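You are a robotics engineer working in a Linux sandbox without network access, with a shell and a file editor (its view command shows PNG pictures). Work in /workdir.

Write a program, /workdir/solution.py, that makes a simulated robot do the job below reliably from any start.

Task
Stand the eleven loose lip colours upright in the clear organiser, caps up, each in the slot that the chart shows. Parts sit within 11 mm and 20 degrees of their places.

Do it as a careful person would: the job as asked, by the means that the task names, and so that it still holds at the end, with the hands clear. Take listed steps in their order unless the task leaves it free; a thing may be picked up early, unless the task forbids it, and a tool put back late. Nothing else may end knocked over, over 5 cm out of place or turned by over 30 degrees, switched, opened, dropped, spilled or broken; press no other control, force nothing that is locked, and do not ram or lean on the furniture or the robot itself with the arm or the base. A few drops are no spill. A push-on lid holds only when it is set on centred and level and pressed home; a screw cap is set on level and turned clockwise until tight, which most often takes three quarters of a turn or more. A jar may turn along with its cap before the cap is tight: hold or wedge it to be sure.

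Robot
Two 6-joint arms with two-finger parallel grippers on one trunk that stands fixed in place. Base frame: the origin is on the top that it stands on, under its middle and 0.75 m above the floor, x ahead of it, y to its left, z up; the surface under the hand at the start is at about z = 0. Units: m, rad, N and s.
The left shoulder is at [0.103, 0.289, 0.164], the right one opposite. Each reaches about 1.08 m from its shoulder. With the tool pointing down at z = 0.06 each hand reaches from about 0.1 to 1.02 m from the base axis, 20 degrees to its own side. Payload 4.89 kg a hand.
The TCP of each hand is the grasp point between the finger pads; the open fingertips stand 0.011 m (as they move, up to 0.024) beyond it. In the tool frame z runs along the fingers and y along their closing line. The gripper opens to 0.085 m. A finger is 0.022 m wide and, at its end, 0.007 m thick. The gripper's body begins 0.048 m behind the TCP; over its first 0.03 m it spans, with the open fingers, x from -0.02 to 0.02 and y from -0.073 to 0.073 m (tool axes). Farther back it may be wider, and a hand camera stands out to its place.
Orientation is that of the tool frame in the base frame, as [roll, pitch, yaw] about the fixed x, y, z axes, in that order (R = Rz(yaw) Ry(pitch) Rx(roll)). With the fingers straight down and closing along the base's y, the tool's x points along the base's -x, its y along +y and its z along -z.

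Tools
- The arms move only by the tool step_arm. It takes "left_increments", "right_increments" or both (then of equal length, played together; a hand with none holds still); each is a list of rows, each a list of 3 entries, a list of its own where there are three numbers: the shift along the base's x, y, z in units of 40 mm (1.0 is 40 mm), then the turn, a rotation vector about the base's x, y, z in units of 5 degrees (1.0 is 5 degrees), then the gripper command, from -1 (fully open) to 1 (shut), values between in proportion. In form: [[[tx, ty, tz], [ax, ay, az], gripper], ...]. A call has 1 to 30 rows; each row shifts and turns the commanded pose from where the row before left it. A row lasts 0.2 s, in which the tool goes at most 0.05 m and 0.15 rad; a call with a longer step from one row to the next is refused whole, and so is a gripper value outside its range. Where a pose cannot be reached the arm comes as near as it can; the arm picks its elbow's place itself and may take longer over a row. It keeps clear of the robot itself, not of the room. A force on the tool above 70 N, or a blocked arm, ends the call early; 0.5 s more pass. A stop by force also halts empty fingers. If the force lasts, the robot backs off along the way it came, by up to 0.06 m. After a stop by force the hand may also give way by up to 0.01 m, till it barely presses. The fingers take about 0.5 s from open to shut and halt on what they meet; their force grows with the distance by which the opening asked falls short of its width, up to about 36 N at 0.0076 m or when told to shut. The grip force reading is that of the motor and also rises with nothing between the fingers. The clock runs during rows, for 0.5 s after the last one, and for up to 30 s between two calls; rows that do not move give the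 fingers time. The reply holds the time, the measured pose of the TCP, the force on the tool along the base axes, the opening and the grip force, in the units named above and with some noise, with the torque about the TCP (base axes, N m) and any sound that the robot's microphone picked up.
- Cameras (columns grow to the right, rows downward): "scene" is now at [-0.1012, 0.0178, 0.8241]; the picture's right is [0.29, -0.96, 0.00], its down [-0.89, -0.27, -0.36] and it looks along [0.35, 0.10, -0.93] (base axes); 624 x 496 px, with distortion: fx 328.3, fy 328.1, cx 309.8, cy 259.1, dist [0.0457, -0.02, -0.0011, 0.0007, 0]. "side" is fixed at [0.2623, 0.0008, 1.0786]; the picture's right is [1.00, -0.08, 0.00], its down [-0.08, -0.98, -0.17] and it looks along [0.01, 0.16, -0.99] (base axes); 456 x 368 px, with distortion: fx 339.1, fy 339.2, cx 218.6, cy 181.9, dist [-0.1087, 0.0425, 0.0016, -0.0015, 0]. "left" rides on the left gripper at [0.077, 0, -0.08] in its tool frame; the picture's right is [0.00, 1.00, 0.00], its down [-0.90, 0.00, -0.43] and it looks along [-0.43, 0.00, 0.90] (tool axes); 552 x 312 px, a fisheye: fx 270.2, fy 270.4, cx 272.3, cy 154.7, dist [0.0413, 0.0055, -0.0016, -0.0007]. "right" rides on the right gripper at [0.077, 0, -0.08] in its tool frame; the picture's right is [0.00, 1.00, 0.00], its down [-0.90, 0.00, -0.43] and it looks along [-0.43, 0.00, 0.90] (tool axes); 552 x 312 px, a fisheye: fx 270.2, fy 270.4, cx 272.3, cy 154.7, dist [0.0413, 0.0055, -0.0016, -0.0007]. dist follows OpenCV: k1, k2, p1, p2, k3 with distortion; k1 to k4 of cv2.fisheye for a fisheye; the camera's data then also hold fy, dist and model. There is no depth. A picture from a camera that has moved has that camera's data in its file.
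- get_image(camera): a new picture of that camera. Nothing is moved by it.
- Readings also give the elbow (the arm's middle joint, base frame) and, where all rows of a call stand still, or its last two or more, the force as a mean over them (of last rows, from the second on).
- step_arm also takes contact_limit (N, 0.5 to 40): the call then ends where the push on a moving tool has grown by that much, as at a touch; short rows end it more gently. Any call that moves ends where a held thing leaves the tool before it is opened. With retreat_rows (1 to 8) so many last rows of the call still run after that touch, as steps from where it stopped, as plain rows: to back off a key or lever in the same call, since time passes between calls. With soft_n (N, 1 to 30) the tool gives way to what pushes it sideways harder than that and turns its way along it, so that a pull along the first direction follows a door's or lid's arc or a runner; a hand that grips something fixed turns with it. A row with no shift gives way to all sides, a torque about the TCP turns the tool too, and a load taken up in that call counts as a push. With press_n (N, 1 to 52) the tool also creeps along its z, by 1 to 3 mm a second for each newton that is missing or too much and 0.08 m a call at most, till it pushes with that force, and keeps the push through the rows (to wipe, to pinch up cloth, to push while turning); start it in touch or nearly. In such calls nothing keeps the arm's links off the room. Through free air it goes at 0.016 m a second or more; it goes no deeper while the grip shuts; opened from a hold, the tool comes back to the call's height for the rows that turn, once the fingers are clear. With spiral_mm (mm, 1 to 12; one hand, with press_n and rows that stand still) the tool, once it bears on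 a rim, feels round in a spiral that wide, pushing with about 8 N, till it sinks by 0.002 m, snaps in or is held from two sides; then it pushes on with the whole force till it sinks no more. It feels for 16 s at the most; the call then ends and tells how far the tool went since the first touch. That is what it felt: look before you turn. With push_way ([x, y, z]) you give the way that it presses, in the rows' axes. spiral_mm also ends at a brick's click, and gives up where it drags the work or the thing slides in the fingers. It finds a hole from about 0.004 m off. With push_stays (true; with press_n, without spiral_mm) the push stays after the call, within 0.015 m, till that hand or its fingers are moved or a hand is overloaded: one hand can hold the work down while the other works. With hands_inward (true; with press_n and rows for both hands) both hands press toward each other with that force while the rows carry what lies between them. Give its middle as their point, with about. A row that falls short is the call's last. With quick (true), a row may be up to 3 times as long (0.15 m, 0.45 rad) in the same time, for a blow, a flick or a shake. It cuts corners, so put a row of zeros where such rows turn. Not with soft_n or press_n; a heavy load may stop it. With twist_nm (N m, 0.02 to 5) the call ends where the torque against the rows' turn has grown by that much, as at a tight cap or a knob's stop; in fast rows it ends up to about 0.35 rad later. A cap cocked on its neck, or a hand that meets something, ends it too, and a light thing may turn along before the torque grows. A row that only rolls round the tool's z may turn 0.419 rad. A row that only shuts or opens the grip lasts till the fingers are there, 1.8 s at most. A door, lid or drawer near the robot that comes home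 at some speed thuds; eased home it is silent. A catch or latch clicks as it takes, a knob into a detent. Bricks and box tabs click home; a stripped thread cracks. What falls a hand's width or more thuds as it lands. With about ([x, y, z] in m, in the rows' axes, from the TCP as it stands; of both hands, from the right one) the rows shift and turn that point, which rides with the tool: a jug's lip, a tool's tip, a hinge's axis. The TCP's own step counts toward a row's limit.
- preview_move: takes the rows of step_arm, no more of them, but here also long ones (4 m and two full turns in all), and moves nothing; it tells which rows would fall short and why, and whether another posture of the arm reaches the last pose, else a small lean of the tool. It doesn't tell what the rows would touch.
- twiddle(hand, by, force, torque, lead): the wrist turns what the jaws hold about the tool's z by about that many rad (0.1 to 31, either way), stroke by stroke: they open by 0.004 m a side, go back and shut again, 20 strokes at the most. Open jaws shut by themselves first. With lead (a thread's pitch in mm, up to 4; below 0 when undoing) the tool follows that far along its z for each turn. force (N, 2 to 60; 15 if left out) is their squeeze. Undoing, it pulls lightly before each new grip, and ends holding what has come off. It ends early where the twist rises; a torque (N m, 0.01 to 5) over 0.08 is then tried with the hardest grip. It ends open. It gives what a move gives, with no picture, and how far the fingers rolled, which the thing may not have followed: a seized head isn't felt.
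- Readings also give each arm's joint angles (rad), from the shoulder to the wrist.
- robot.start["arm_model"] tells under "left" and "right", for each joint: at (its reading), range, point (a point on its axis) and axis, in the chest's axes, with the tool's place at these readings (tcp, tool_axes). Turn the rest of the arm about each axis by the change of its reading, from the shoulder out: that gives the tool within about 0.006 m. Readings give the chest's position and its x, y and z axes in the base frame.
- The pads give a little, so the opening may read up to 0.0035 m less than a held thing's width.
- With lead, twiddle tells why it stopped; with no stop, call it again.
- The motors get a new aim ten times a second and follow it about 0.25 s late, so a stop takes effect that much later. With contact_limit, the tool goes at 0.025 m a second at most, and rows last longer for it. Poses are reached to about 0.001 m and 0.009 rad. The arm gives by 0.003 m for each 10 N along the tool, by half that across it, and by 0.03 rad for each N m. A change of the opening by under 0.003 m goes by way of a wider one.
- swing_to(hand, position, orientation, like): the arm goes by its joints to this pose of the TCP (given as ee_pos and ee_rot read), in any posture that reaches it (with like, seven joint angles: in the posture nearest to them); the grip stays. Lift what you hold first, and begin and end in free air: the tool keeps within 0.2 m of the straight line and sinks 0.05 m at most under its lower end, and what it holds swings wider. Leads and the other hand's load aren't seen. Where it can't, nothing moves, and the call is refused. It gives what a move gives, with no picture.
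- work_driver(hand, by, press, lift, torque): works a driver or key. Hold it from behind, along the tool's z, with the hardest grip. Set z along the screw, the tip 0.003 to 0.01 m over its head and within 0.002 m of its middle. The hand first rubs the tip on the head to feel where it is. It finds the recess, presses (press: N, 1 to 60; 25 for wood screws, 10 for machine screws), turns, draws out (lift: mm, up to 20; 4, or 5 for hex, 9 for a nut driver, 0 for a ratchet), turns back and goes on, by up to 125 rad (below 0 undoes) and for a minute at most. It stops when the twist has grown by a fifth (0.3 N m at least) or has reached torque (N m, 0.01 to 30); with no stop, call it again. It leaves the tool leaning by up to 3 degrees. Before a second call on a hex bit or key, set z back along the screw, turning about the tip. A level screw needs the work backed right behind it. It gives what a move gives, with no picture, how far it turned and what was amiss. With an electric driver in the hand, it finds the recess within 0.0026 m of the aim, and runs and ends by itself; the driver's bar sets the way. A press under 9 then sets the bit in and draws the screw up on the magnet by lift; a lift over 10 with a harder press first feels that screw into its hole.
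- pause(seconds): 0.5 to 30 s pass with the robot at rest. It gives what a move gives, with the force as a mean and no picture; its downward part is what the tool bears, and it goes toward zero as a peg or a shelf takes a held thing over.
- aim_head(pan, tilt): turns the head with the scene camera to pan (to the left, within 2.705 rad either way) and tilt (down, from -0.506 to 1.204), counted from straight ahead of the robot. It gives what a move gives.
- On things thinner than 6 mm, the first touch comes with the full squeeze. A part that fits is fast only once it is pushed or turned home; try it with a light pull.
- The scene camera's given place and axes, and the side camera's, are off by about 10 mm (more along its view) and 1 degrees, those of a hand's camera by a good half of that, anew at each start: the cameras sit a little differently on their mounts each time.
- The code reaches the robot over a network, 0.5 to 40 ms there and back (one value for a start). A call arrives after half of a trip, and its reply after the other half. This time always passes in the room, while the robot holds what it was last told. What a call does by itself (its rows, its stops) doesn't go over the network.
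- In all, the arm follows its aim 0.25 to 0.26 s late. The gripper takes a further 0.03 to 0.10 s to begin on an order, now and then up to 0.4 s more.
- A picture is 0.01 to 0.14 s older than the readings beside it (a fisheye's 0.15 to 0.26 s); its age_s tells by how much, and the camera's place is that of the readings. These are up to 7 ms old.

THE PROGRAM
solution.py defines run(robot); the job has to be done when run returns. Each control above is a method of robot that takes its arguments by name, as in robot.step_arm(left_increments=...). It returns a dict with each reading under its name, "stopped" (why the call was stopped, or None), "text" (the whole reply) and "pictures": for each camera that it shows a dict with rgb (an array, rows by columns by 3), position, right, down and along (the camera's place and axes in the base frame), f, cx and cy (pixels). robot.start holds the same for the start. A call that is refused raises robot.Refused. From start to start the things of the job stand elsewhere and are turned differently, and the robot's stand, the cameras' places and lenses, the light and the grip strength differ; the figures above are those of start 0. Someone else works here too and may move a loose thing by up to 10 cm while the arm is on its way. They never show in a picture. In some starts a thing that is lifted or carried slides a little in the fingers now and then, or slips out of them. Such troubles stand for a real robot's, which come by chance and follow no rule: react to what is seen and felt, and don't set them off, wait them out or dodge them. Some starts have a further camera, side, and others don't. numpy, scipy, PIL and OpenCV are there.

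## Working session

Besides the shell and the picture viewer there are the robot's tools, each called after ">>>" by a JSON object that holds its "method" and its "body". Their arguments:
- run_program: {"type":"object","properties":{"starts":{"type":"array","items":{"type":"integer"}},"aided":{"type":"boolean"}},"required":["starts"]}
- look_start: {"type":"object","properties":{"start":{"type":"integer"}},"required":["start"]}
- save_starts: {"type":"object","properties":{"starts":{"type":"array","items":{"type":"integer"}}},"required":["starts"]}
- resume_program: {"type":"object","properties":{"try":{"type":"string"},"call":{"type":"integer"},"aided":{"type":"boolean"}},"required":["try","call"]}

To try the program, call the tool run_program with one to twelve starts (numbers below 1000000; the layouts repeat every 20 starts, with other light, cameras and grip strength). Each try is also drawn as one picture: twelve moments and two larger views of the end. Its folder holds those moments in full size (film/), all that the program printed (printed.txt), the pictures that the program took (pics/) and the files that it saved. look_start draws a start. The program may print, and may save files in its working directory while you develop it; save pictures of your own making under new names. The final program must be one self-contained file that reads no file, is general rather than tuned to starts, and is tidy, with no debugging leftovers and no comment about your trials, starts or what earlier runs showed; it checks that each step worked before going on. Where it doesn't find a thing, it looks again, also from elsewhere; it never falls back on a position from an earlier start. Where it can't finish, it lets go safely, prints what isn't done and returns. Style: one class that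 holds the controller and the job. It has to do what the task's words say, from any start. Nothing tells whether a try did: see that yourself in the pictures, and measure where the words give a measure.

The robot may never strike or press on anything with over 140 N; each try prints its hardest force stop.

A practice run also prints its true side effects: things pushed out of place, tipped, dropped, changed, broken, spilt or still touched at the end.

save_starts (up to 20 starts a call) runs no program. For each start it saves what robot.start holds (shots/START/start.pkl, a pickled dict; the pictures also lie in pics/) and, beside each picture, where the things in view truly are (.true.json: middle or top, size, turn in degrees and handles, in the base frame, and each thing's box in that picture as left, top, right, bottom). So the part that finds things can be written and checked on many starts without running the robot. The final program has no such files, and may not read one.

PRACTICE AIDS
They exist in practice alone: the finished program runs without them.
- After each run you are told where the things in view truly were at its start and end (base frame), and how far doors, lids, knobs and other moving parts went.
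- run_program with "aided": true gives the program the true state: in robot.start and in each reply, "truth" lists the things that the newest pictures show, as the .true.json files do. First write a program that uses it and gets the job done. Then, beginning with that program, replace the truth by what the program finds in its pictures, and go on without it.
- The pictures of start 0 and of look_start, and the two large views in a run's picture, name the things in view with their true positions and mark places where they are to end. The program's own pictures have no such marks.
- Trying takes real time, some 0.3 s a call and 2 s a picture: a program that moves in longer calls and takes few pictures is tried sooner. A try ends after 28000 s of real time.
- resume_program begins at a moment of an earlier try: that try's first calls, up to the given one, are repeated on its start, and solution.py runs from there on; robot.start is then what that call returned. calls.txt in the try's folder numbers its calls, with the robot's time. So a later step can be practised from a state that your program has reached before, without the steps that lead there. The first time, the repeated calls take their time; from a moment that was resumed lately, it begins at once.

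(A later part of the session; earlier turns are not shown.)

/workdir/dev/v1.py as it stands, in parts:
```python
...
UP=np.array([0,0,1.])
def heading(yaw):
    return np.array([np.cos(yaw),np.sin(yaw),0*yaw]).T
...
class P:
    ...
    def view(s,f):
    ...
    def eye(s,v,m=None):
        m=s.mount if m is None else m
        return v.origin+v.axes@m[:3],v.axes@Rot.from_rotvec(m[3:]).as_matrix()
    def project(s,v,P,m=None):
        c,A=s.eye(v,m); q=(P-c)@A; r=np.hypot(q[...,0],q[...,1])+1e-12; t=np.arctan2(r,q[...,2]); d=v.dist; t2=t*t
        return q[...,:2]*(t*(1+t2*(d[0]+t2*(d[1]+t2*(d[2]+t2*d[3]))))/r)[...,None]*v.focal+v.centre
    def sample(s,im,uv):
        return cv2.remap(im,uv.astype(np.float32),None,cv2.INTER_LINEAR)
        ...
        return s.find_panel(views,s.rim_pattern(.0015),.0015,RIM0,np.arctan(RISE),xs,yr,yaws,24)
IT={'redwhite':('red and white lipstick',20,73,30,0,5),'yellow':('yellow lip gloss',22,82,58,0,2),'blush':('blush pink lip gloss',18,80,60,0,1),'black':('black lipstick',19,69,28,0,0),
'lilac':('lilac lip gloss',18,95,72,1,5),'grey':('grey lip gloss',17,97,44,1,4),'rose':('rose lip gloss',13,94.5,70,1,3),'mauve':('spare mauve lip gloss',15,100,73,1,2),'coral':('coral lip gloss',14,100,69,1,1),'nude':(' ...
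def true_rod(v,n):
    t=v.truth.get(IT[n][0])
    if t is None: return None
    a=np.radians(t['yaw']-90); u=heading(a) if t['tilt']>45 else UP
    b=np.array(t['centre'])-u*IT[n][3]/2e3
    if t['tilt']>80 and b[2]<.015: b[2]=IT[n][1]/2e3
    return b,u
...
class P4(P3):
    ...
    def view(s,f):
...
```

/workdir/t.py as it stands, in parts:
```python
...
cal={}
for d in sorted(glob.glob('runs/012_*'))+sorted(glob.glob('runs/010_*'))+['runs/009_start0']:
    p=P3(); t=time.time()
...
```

View /workdir/tmp/a.png

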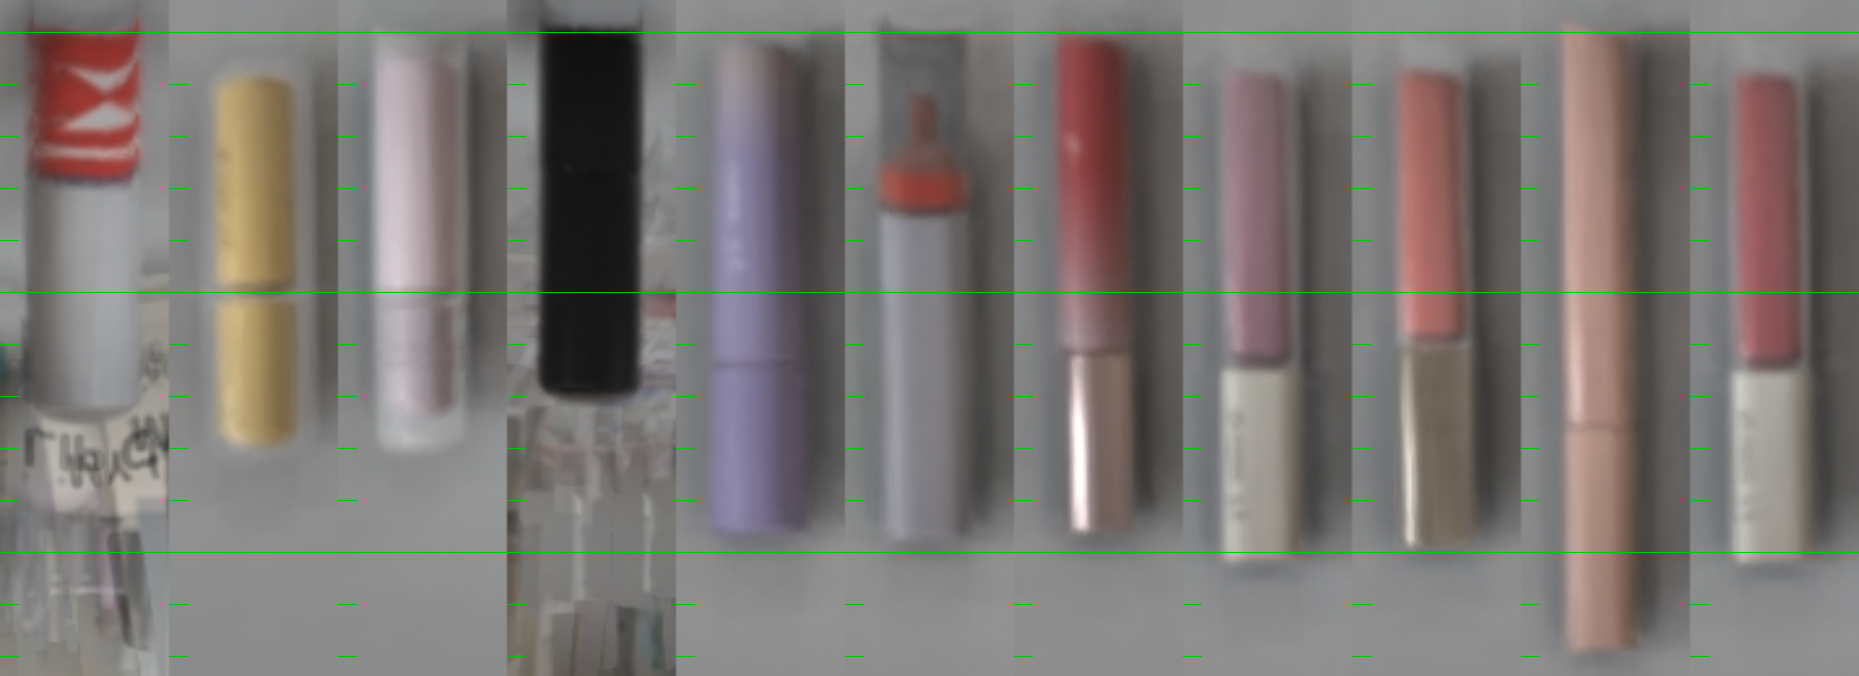

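```bash
cd /workdir; python - <<'E'
import sys; sys.path.insert(0,'dev')
from v1 import *
T={}
for f in sorted(glob.glob('runs/010_start5/*placed.pkl')+glob.glob('runs/010_start1/*placed.pkl')+glob.glob('runs/010_start1/*org.pkl')):
    for t in pickle.load(open(f,'rb'))['truth']: T[t['name']]=t
for k in sorted(T):
    t=T[k]
    if 'lip' in k and (t['tilt']<10) and ('wand' in k or 'cap' in k[-4:]): print(k,t['centre'],t['size'],t['foot_top_z'])
E
cat > dev/v2.py <<'E'
from v1 import *
# diameter, length, seam; bands: from, to, core width (mm), brightness, red, blue relative to the desk
CAT={
'redwhite':(20,73,28,[(0,28,20,-.45,.65,-.05),(28,73,20,.1,0,0)]),
'black':(19,69,26,[(0,69,19,-1.8,0,.03)]),
'yellow':(22,82,50,[(8.5,49,15.5,-.04,.15,-.38),(51,79,15.5,0,.14,-.35)]),
'blush':(18,80,50,[(5,50,14,.12,.09,.02),(50,73,12,.05,.06,.035)]),
'lilac':(18,95,63.5,[(2,20,15,-.15,.07,.06),(20,95.5,17.5,-.12,.06,.21)]),
'grey':(17,97,34,[(12,26,6,-.5,.24,-.03),(26,34,16.5,-.55,.68,-.1),(34,97,17,-.07,.01,.04)]),
'rose':(13,95,61.5,[(1,32,13,-.7,.73,-.02),(32,61.5,13,-.42,.44,0),(61.5,95.5,13,-.18,.14,-.04)]),
'mauve':(15,101,64,[(7.5,64,11.5,-.24,.22,.055),(64,101,15,.09,.025,-.05)]),
'coral':(14,98,59.5,[(7.5,59.5,11.5,-.22,.44,-.05),(59.5,98,14,-.3,.09,-.12)]),
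'nude':(13,118,75.5,[(-.5,75.5,13,-.05,.22,-.075),(75.5,118.5,13,-.04,.21,-.09)]),
'cherry':(15,101,64,[(7.5,64,11.5,-.35,.47,.015),(64,101,15,.12,.02,-.045)]),
}
def unit(x): return x/(np.linalg.norm(x,axis=-1,keepdims=True)+1e-12)
def make(name):
    d,l,seam,bands=CAT[name]; B=np.array(bands,float); B[:,:3]/=1e3
    return NS(name=name,r=d/2e3,l=l/1e3,seam=seam/1e3,bands=B)
K={n:make(n) for n in CAT}
def likeness(tone,want,loose=1):
    sig=(.03+.17*np.hypot(want[...,1],want[...,2])+.03*np.maximum(-want[...,0]-1,0)*2)*loose
    d=tone-want
    return np.exp(-.5*((d[...,0]/((.3+.15*abs(want[...,0]))*loose))**2+(d[...,1]**2+d[...,2]**2)/sig**2))
def contrast(d):
    x=np.sqrt((d[...,0]/.2)**2+(d[...,1]**2+d[...,2]**2)/.06**2)
    return x/(x+.7)
class Q(P4):
    def match(s,v,k,foot,axis,gap):
        """foot, axis: N x 3. Returns score and weight"""
        to=s.eye(v)[0]-(foot+axis*k.l/2); dist=np.linalg.norm(to,axis=1); facing=(to*axis).sum(1)/dist
        n=unit(to-axis*(facing*dist)[:,None]); side=np.cross(axis,n)
        def look(S,T,H):
            P=foot[:,None]+np.stack([S,T,H],-1)@np.stack([axis,side,n],1) if np.ndim(H)==1 else None
            uv=s.project(v,P); return s.sample(v.tone,uv),s.sample(v.valid,uv)
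        logs=0; wsum=0; seen=0; N=len(foot)
        for a,b,w,*want in k.bands:
            m=int(np.clip((b-a)/(4*gap),2,9)); S=a+(b-a)*(np.arange(m)+.5)/m; r=w/2; g=min(gap,r*.6)
            T=np.array([-r-g,-r+g,0,r-g,r+g]); H=np.sqrt(np.maximum(r*r-T*T,0))*.7
            t,ok=look(np.repeat(S,5),np.tile(T,m),np.tile(H,m)); t=t.reshape(N,m,5,3); ok=ok.reshape(N,m,5)[:,:,1:4].min(2)
            col=likeness(t[:,:,1:4].mean(2),np.array(want))
            e=np.sqrt(contrast(t[:,:,0]-t[:,:,1])*contrast(t[:,:,4]-t[:,:,3]))
            sc=((col*(.25+.75*e))*ok).sum(1)/(ok.sum(1)+1e-6); wt=ok.mean(1)*np.sqrt(b-a)
            logs=logs+wt*np.log(sc+.02); wsum=wsum+wt; seen=seen+ok.mean(1)*(b-a)
        seen=seen/(k.bands[:,1]-k.bands[:,0]).sum()
        # ends and joints
        B=k.bands; S=np.r_[B[:,0],B[-1,1]]; r=np.r_[B[:,2],B[-1,2]]/2; st=gap/np.maximum(np.sqrt(1-facing**2),.3)
        H=np.tile(r*.7,(N,1)); H[:,0]*=np.where(facing<0,-1,1); H[:,-1]*=np.where(facing>0,-1,1)
        SS=S[None,:,None,None]+st[:,None,None,None]*np.array([-1,1])[:,None]; TT=r[None,:,None,None]*np.array([-.45,0,.45])
        P=foot[:,None,None,None]+SS[...,None]*axis[:,None,None,None]+TT[...,None]*side[:,None,None,None]+H[:,:,None,None,None]*n[:,None,None,None]
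        uv=s.project(v,P.reshape(N,-1,3)); t=s.sample(v.tone,uv).reshape(N,-1,2,3,3).mean(3); ok=s.sample(v.valid,uv).reshape(N,-1,6).min(2)
        step=np.diff(np.vstack([[0,0,0],B[:,3:],[0,0,0]]),axis=0); wt=contrast(step)**2; wt[[0,-1]]=np.maximum(wt[[0,-1]],.15)
        d=t[:,:,1]-t[:,:,0]; sc=np.array([.3,1,1])**2; agree=(d*step*sc).sum(2)/(step*step*sc+1e-6).sum(1); agree=np.clip(agree,0,None); agree=agree/(agree+.5)*1.5
        ends=np.minimum((agree*wt*ok).sum(1)+.5*(wt*(1-ok)).sum(1),wt.sum())/wt.sum()
        score=np.exp(logs/(wsum+1e-9))*(.5+.5*ends)
        weight=np.clip((seen-.45)/.45,0,1)*np.clip((np.sqrt(1-facing**2)-.15)/.35,0,1)*(.2/dist)**2
        return score,weight
    def rate(s,views,k,foot,axis,gap):
        tot=0; wt=1e-9
        for v in views:
            a,w=s.match(v,k,foot,axis,gap); tot=tot+a*w; wt=wt+w
        return tot/np.maximum(wt,.15)
    def rod(s,k,x,standing):
        if standing: return np.c_[x[:,:2],np.zeros(len(x))],np.tile(UP,(len(x),1))
        u=heading(x[:,2]/.04); return np.c_[x[:,:2],np.full(len(x),k.r)]-u*k.l/2,u
    def polish(s,views,k,x,standing,steps):
        D=np.array([[0,0,0],[1,0,0],[-1,0,0],[0,1,0],[0,-1,0],[0,0,1],[0,0,-1],[0,1,1],[0,-1,1],[0,1,-1],[0,-1,-1],[2,0,0],[-2,0,0],[4,0,0],[-4,0,0]],float)
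        if standing: D=np.array([[i,j,0] for i in (0,-1,1,-2,2) for j in (0,-1,1,-2,2)],float)
        for step in steps:
            for _ in range(6):
                a=x[2]/.04; X=x+step*D@np.array([[np.cos(a),np.sin(a),0],[-np.sin(a),np.cos(a),0],[0,0,1]])
                sc=s.rate(views,k,*s.rod(k,X,standing),max(.001,step*1.2)); x=X[sc.argmax()]
                if sc.argmax()==0: break
        return sc.max(),x
    def rays(s,v,uv):
        q=cv2.fisheye.undistortPoints(uv[None].astype(float),np.array([[v.focal[0],0,v.centre[0]],[0,v.focal[1],v.centre[1]],[0,0,1]]),np.array(v.dist,float))[0]
        c,A=s.eye(v); return c,unit(np.c_[q,np.ones(len(q))]@A.T)
    def candidates(s,views,k,inside):
        key=k.bands[np.argmax(np.hypot(k.bands[:,4],k.bands[:,5])+np.maximum(-k.bands[:,3]-1,0))]; rough=[]
        for v in views:
            m=cv2.GaussianBlur((likeness(v.tone,key[3:])*v.valid).astype(np.float32),(0,0),2.5)
            i,j=np.nonzero((m==cv2.dilate(m,np.ones((15,15))))&(m>.2))
            if not len(i): continue
            c,d=s.rays(v,np.c_[j,i]); keep=(d[:,2]<-.3)&inside(c+d*((.02-c[2])/d[:,2])[:,None])
            for ray in d[keep][np.argsort(-m[i,j][keep])[:12]]:
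                S=np.arange(key[0]+.002,key[1],.005); p=c+ray*(k.r-c[2])/ray[2]
                A,SS=[g.ravel() for g in np.meshgrid(np.radians(np.arange(0,360,6)),S)]
                lying=np.c_[(p+heading(A)*(k.l/2-SS)[:,None])[:,:2],A*.04]
                up=c+ray*((np.arange(key[0],key[1]+.004,.003)-c[2])/ray[2])[:,None]; up[:,2]=0
                for X,standing in ((lying,False),(up,True)):
                    sc=s.rate(views if standing else [v],k,*s.rod(k,X,standing),.0025); rough.append((sc.max(),X[sc.argmax()],standing))
        out=[]; tried=[]
        for sc,x,standing in sorted(rough,key=lambda t:-t[0]):
            if len(tried)>=8 or sc<.08: break
            if any(st==standing and np.linalg.norm(x-y)<.008 for y,st in tried): continue
            tried.append((x,standing)); out.append((*s.polish(views,k,x,standing,(.002,.001)),standing))
        return sorted(out,key=lambda t:-t[0])
E
cat > t2.py <<'E'
import sys,time; sys.path.insert(0,'dev')
from v2 import *
cal=pickle.load(open('tmp/cal.pk','rb'))
for d in list(cal)[:12]:
    p=Q(); p.mount=cal[d][1]; fs=sorted(glob.glob(d+'/*survey.pkl')); p.view(fs[1]); V=[p.view(f) for f in fs]; t=time.time(); line=''
    tv=NS(truth={})
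    for f in glob.glob(d+'/*.pkl'): tv.truth.update({t['name']:t for t in pickle.load(open(f,'rb'))['truth']})
    for n,k in K.items():
        C=p.candidates(V,k,lambda P:(P[:,0]>.08)&(P[:,0]<.48)&(abs(P[:,1]+.03)<.4)); b,u=true_rod(tv,n); good=0; bad=0; who=''; fl=' '
        for sc,x,st in C:
            f,a=p.rod(k,x[None],st); e=np.linalg.norm(f[0]+a[0]*k.l/2-b-u*k.l/2)
            if e<.015 and abs(a[0]@u)>.9:
                if sc>good: good=sc; fl=' ' if a[0]@u>0 else '!'
            elif sc>bad:
                bad=sc; m=f[0]+a[0]*k.l/2; o=min(K,key=lambda o:np.linalg.norm(true_rod(tv,o)[0]+true_rod(tv,o)[1]*K[o].l/2-m)); who=o[:2]
        line+='%s %2d%s%2d%-2s '%(n[:3],good*100,fl,bad*100,who)
    print(d[-7:],line,'%.0f'%(time.time()-t))
E
python t2.py
```

```text
beige square lip gloss wand [0.426, -0.101, 0.103] [0.012, 0.012, 0.093] [0.057, 0.149]
black lipstick cap [0.348, -0.099, 0.052] [0.019, 0.019, 0.041] [0.031, 0.072]
black-capped rosewood lip gloss wand [0.401, -0.156, 0.078] [0.016, 0.016, 0.081] [0.038, 0.118]
black-capped terracotta lip gloss wand [0.401, -0.182, 0.078] [0.016, 0.016, 0.081] [0.038, 0.118]
blush pink lip gloss wand [0.35, -0.124, 0.052] [0.017, 0.017, 0.062] [0.022, 0.083]
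coral lip gloss wand [0.374, -0.125, 0.067] [0.014, 0.014, 0.076] [0.029, 0.105]
dark teal lip gloss wand [0.377, -0.047, 0.103] [0.014, 0.014, 0.091] [0.057, 0.148]
dove-topped lip gloss wand [0.378, -0.104, 0.093] [0.023, 0.018, 0.083] [0.052, 0.134]
grey lip gloss wand [0.375, -0.203, 0.064] [0.017, 0.017, 0.083] [0.022, 0.105]
lilac lip gloss wand [0.376, -0.23, 0.067] [0.018, 0.018, 0.073] [0.03, 0.103]
pink pearl lip gloss wand [0.402, -0.205, 0.077] [0.018, 0.018, 0.081] [0.037, 0.117]
pink rosette lip gloss wand [0.377, -0.074, 0.102] [0.016, 0.017, 0.09] [0.057, 0.147]
plum lip gloss wand [0.377, -0.022, 0.103] [0.013, 0.013, 0.092] [0.057, 0.149]
red and white lipstick cap [0.349, -0.231, 0.055] [0.02, 0.02, 0.042] [0.034, 0.076]
rose lip gloss wand [0.375, -0.177, 0.066] [0.013, 0.013, 0.074] [0.029, 0.103]
slim nude lip gloss wand [0.374, -0.1, 0.079] [0.013, 0.013, 0.092] [0.033, 0.126]
spare cherry lip gloss wand [0.35, -0.205, 0.064] [0.015, 0.015, 0.078] [0.025, 0.103]
spare mauve lip gloss wand [0.375, -0.153, 0.069] [0.015, 0.015, 0.078] [0.03, 0.108]
square dusty pink lip gloss wand [0.4, -0.101, 0.079] [0.015, 0.015, 0.08] [0.039, 0.119]
square mauve-pink lip gloss wand [0.401, -0.127, 0.078] [0.015, 0.015, 0.078] [0.039, 0.117]
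yellow lip gloss wand [0.346, -0.156, 0.053] [0.022, 0.022, 0.064] [0.02, 0.086]
start10 red  0 23ro bla 24 21li yel 28 20li blu 39 31ch lil 28 23re gre 28 18re ros 22 21re mau 40 28ch cor 33 16ch nud 40 22ch che 41 24co  11
start11 red  0 24ro bla 19 19li yel 25 31bl blu 32 19ro lil 24 18li gre 35 14ye ros 25 13ye mau 35 31ch cor 18 23ro nud 37 10ye che 33 17ro  7
start12 red  0 17ye bla 23 16bl yel 29  2ye blu 33 35nu lil 19 11re gre 23 15ye ros 24 13re mau 34 24ch cor 27 18ro nud 37 16ye che 31 20co  7
start13 red 22 17ro bla 35 26li yel 35  8ye blu 46 35bl lil 27 15re gre 42 20ye ros 32 10ye mau 60 40ch cor 33 26ro nud 50 15bl che 51 30co  7
start15 red  0 21ro bla 22 21bl yel 19 19li blu 36 35co lil 19 14li gre 27 16ye ros 20  8ye mau 36 23co cor 32 14ch nud 36  9bl che 27 19co  7
_start2 red  0 16ye bla 18 26li yel 15 19li blu 29 29bl lil 16 14ye gre 21 17ye ros 22 11re mau 30 24ch cor 35 20ro nud 34  8li che 34 15co  7
_start3 red  0 20ro bla 49 56bl yel 21 15ch blu 31 24ch lil 22 22li gre 19 16ye ros 18 12re mau 30 32ch cor 26 13ch nud 35 13ye che 28 17ye  7
_start4 red  0 19ro bla 21 32li yel 23 17li blu 33 35nu lil 20 20ye gre 25 16ye ros 25 10re mau 36 25ch cor 27 17ro nud 29 12nu che 34 18ro  7
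_start6 red 22 23ro bla 29 34li yel 26 23li blu 36 33bl lil 22 19re gre 36 18ye ros 23 12re mau 52 34ch cor 37 18ch nud 42 16ye che 36 21co  7
_start7 red  0 22ro bla 26 25li yel 26 13ye blu 41 30bl lil 32 20re gre 37 18ye ros 34 11re mau 48 32ch cor 45 24ro nud 50 15ye che 46 26co  7
_start8 red 40 22re bla 30 32li yel 31  6ro blu 43 24nu lil 37 12ye gre 40 19ye ros 31 14ye mau 52 35ch cor 40 27ro nud 50 12ro che 43 23co  7
_start9 red 34 19ro bla 37 37li yel 28 22li blu 38 29bl lil 22 10re gre 38 19ye ros 40 14re mau 55 39ch cor 40 20ro nud 45 13bl che 50 31co  8
```

```bash
cd /workdir; cat > t2.py <<'E'
import sys,time; sys.path.insert(0,'dev')
from v2 import *
cal=pickle.load(open('tmp/cal.pk','rb')); d='runs/012_start7'
p=Q(); p.mount=cal[d][1]; V=[p.view(f) for f in sorted(glob.glob(d+'/*chart.pkl'))]
ims=[]
for lean in (68.3,):
  for v in V:
    yaw=np.radians(-2); f=heading(yaw); side=heading(yaw+np.pi/2); up=f*np.cos(np.radians(lean))+UP*np.sin(np.radians(lean))
    o=np.array([.542,.049,0])-f*.0675; a=(180-np.arange(720)/2)*1e-3; b=(380-np.arange(800)/2)*1e-3
    im=p.sample(v.rgb,p.project(v,o+a[None,:,None]*side+b[:,None,None]*up))[...,::-1].copy()
    for k in range(0,381,20): cv2.line(im,(0,(380-k)*2),(14,(380-k)*2),(0,255,0),1); cv2.putText(im,str(k),(15,(380-k)*2+4),0,.35,(0,255,0))
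    for k in range(-160,161,20): cv2.line(im,((180-k)*2,785),((180-k)*2,800),(0,255,0),1); cv2.putText(im,str(k),((180-k)*2-10,780),0,.35,(0,255,0))
    ims.append(im)
d='runs/009_start0'; p=Q(); p.mount=np.r_[1e-3,-3.9e-3,1.1e-3,np.radians([-.25,-.23,0])]; V=[p.view(f) for f in sorted(glob.glob(d+'/*survey.pkl'))]
X=np.arange(0,.62,.00155); Y=np.arange(.55,-.6,-.0008); G=np.dstack([*np.meshgrid(X,Y,indexing='ij'),np.zeros((len(X),len(Y)))])
im=np.where((Y>-.02)[None,:,None],*[p.sample(v.rgb,p.project(v,G)) for v in V])[::-1,:,::-1].copy()
for x in np.arange(0,.62,.1): cv2.line(im,(0,int(400-x/.00155)),(1440,int(400-x/.00155)),(0,255,255),1)
for y in np.arange(-.5,.55,.1): cv2.line(im,(int((.55-y)/.0008),0),(int((.55-y)/.0008),400),(0,255,255),1); cv2.putText(im,'%.1f'%y,(int((.55-y)/.0008),395),0,.4,(0,255,0))
cv2.imwrite('tmp/a.png',np.vstack([np.hstack(ims)[:,:im.shape[1]],np.clip(im*1.5,0,255).astype(np.uint8)]))
E
python t2.py
```

```text
(no output)
```

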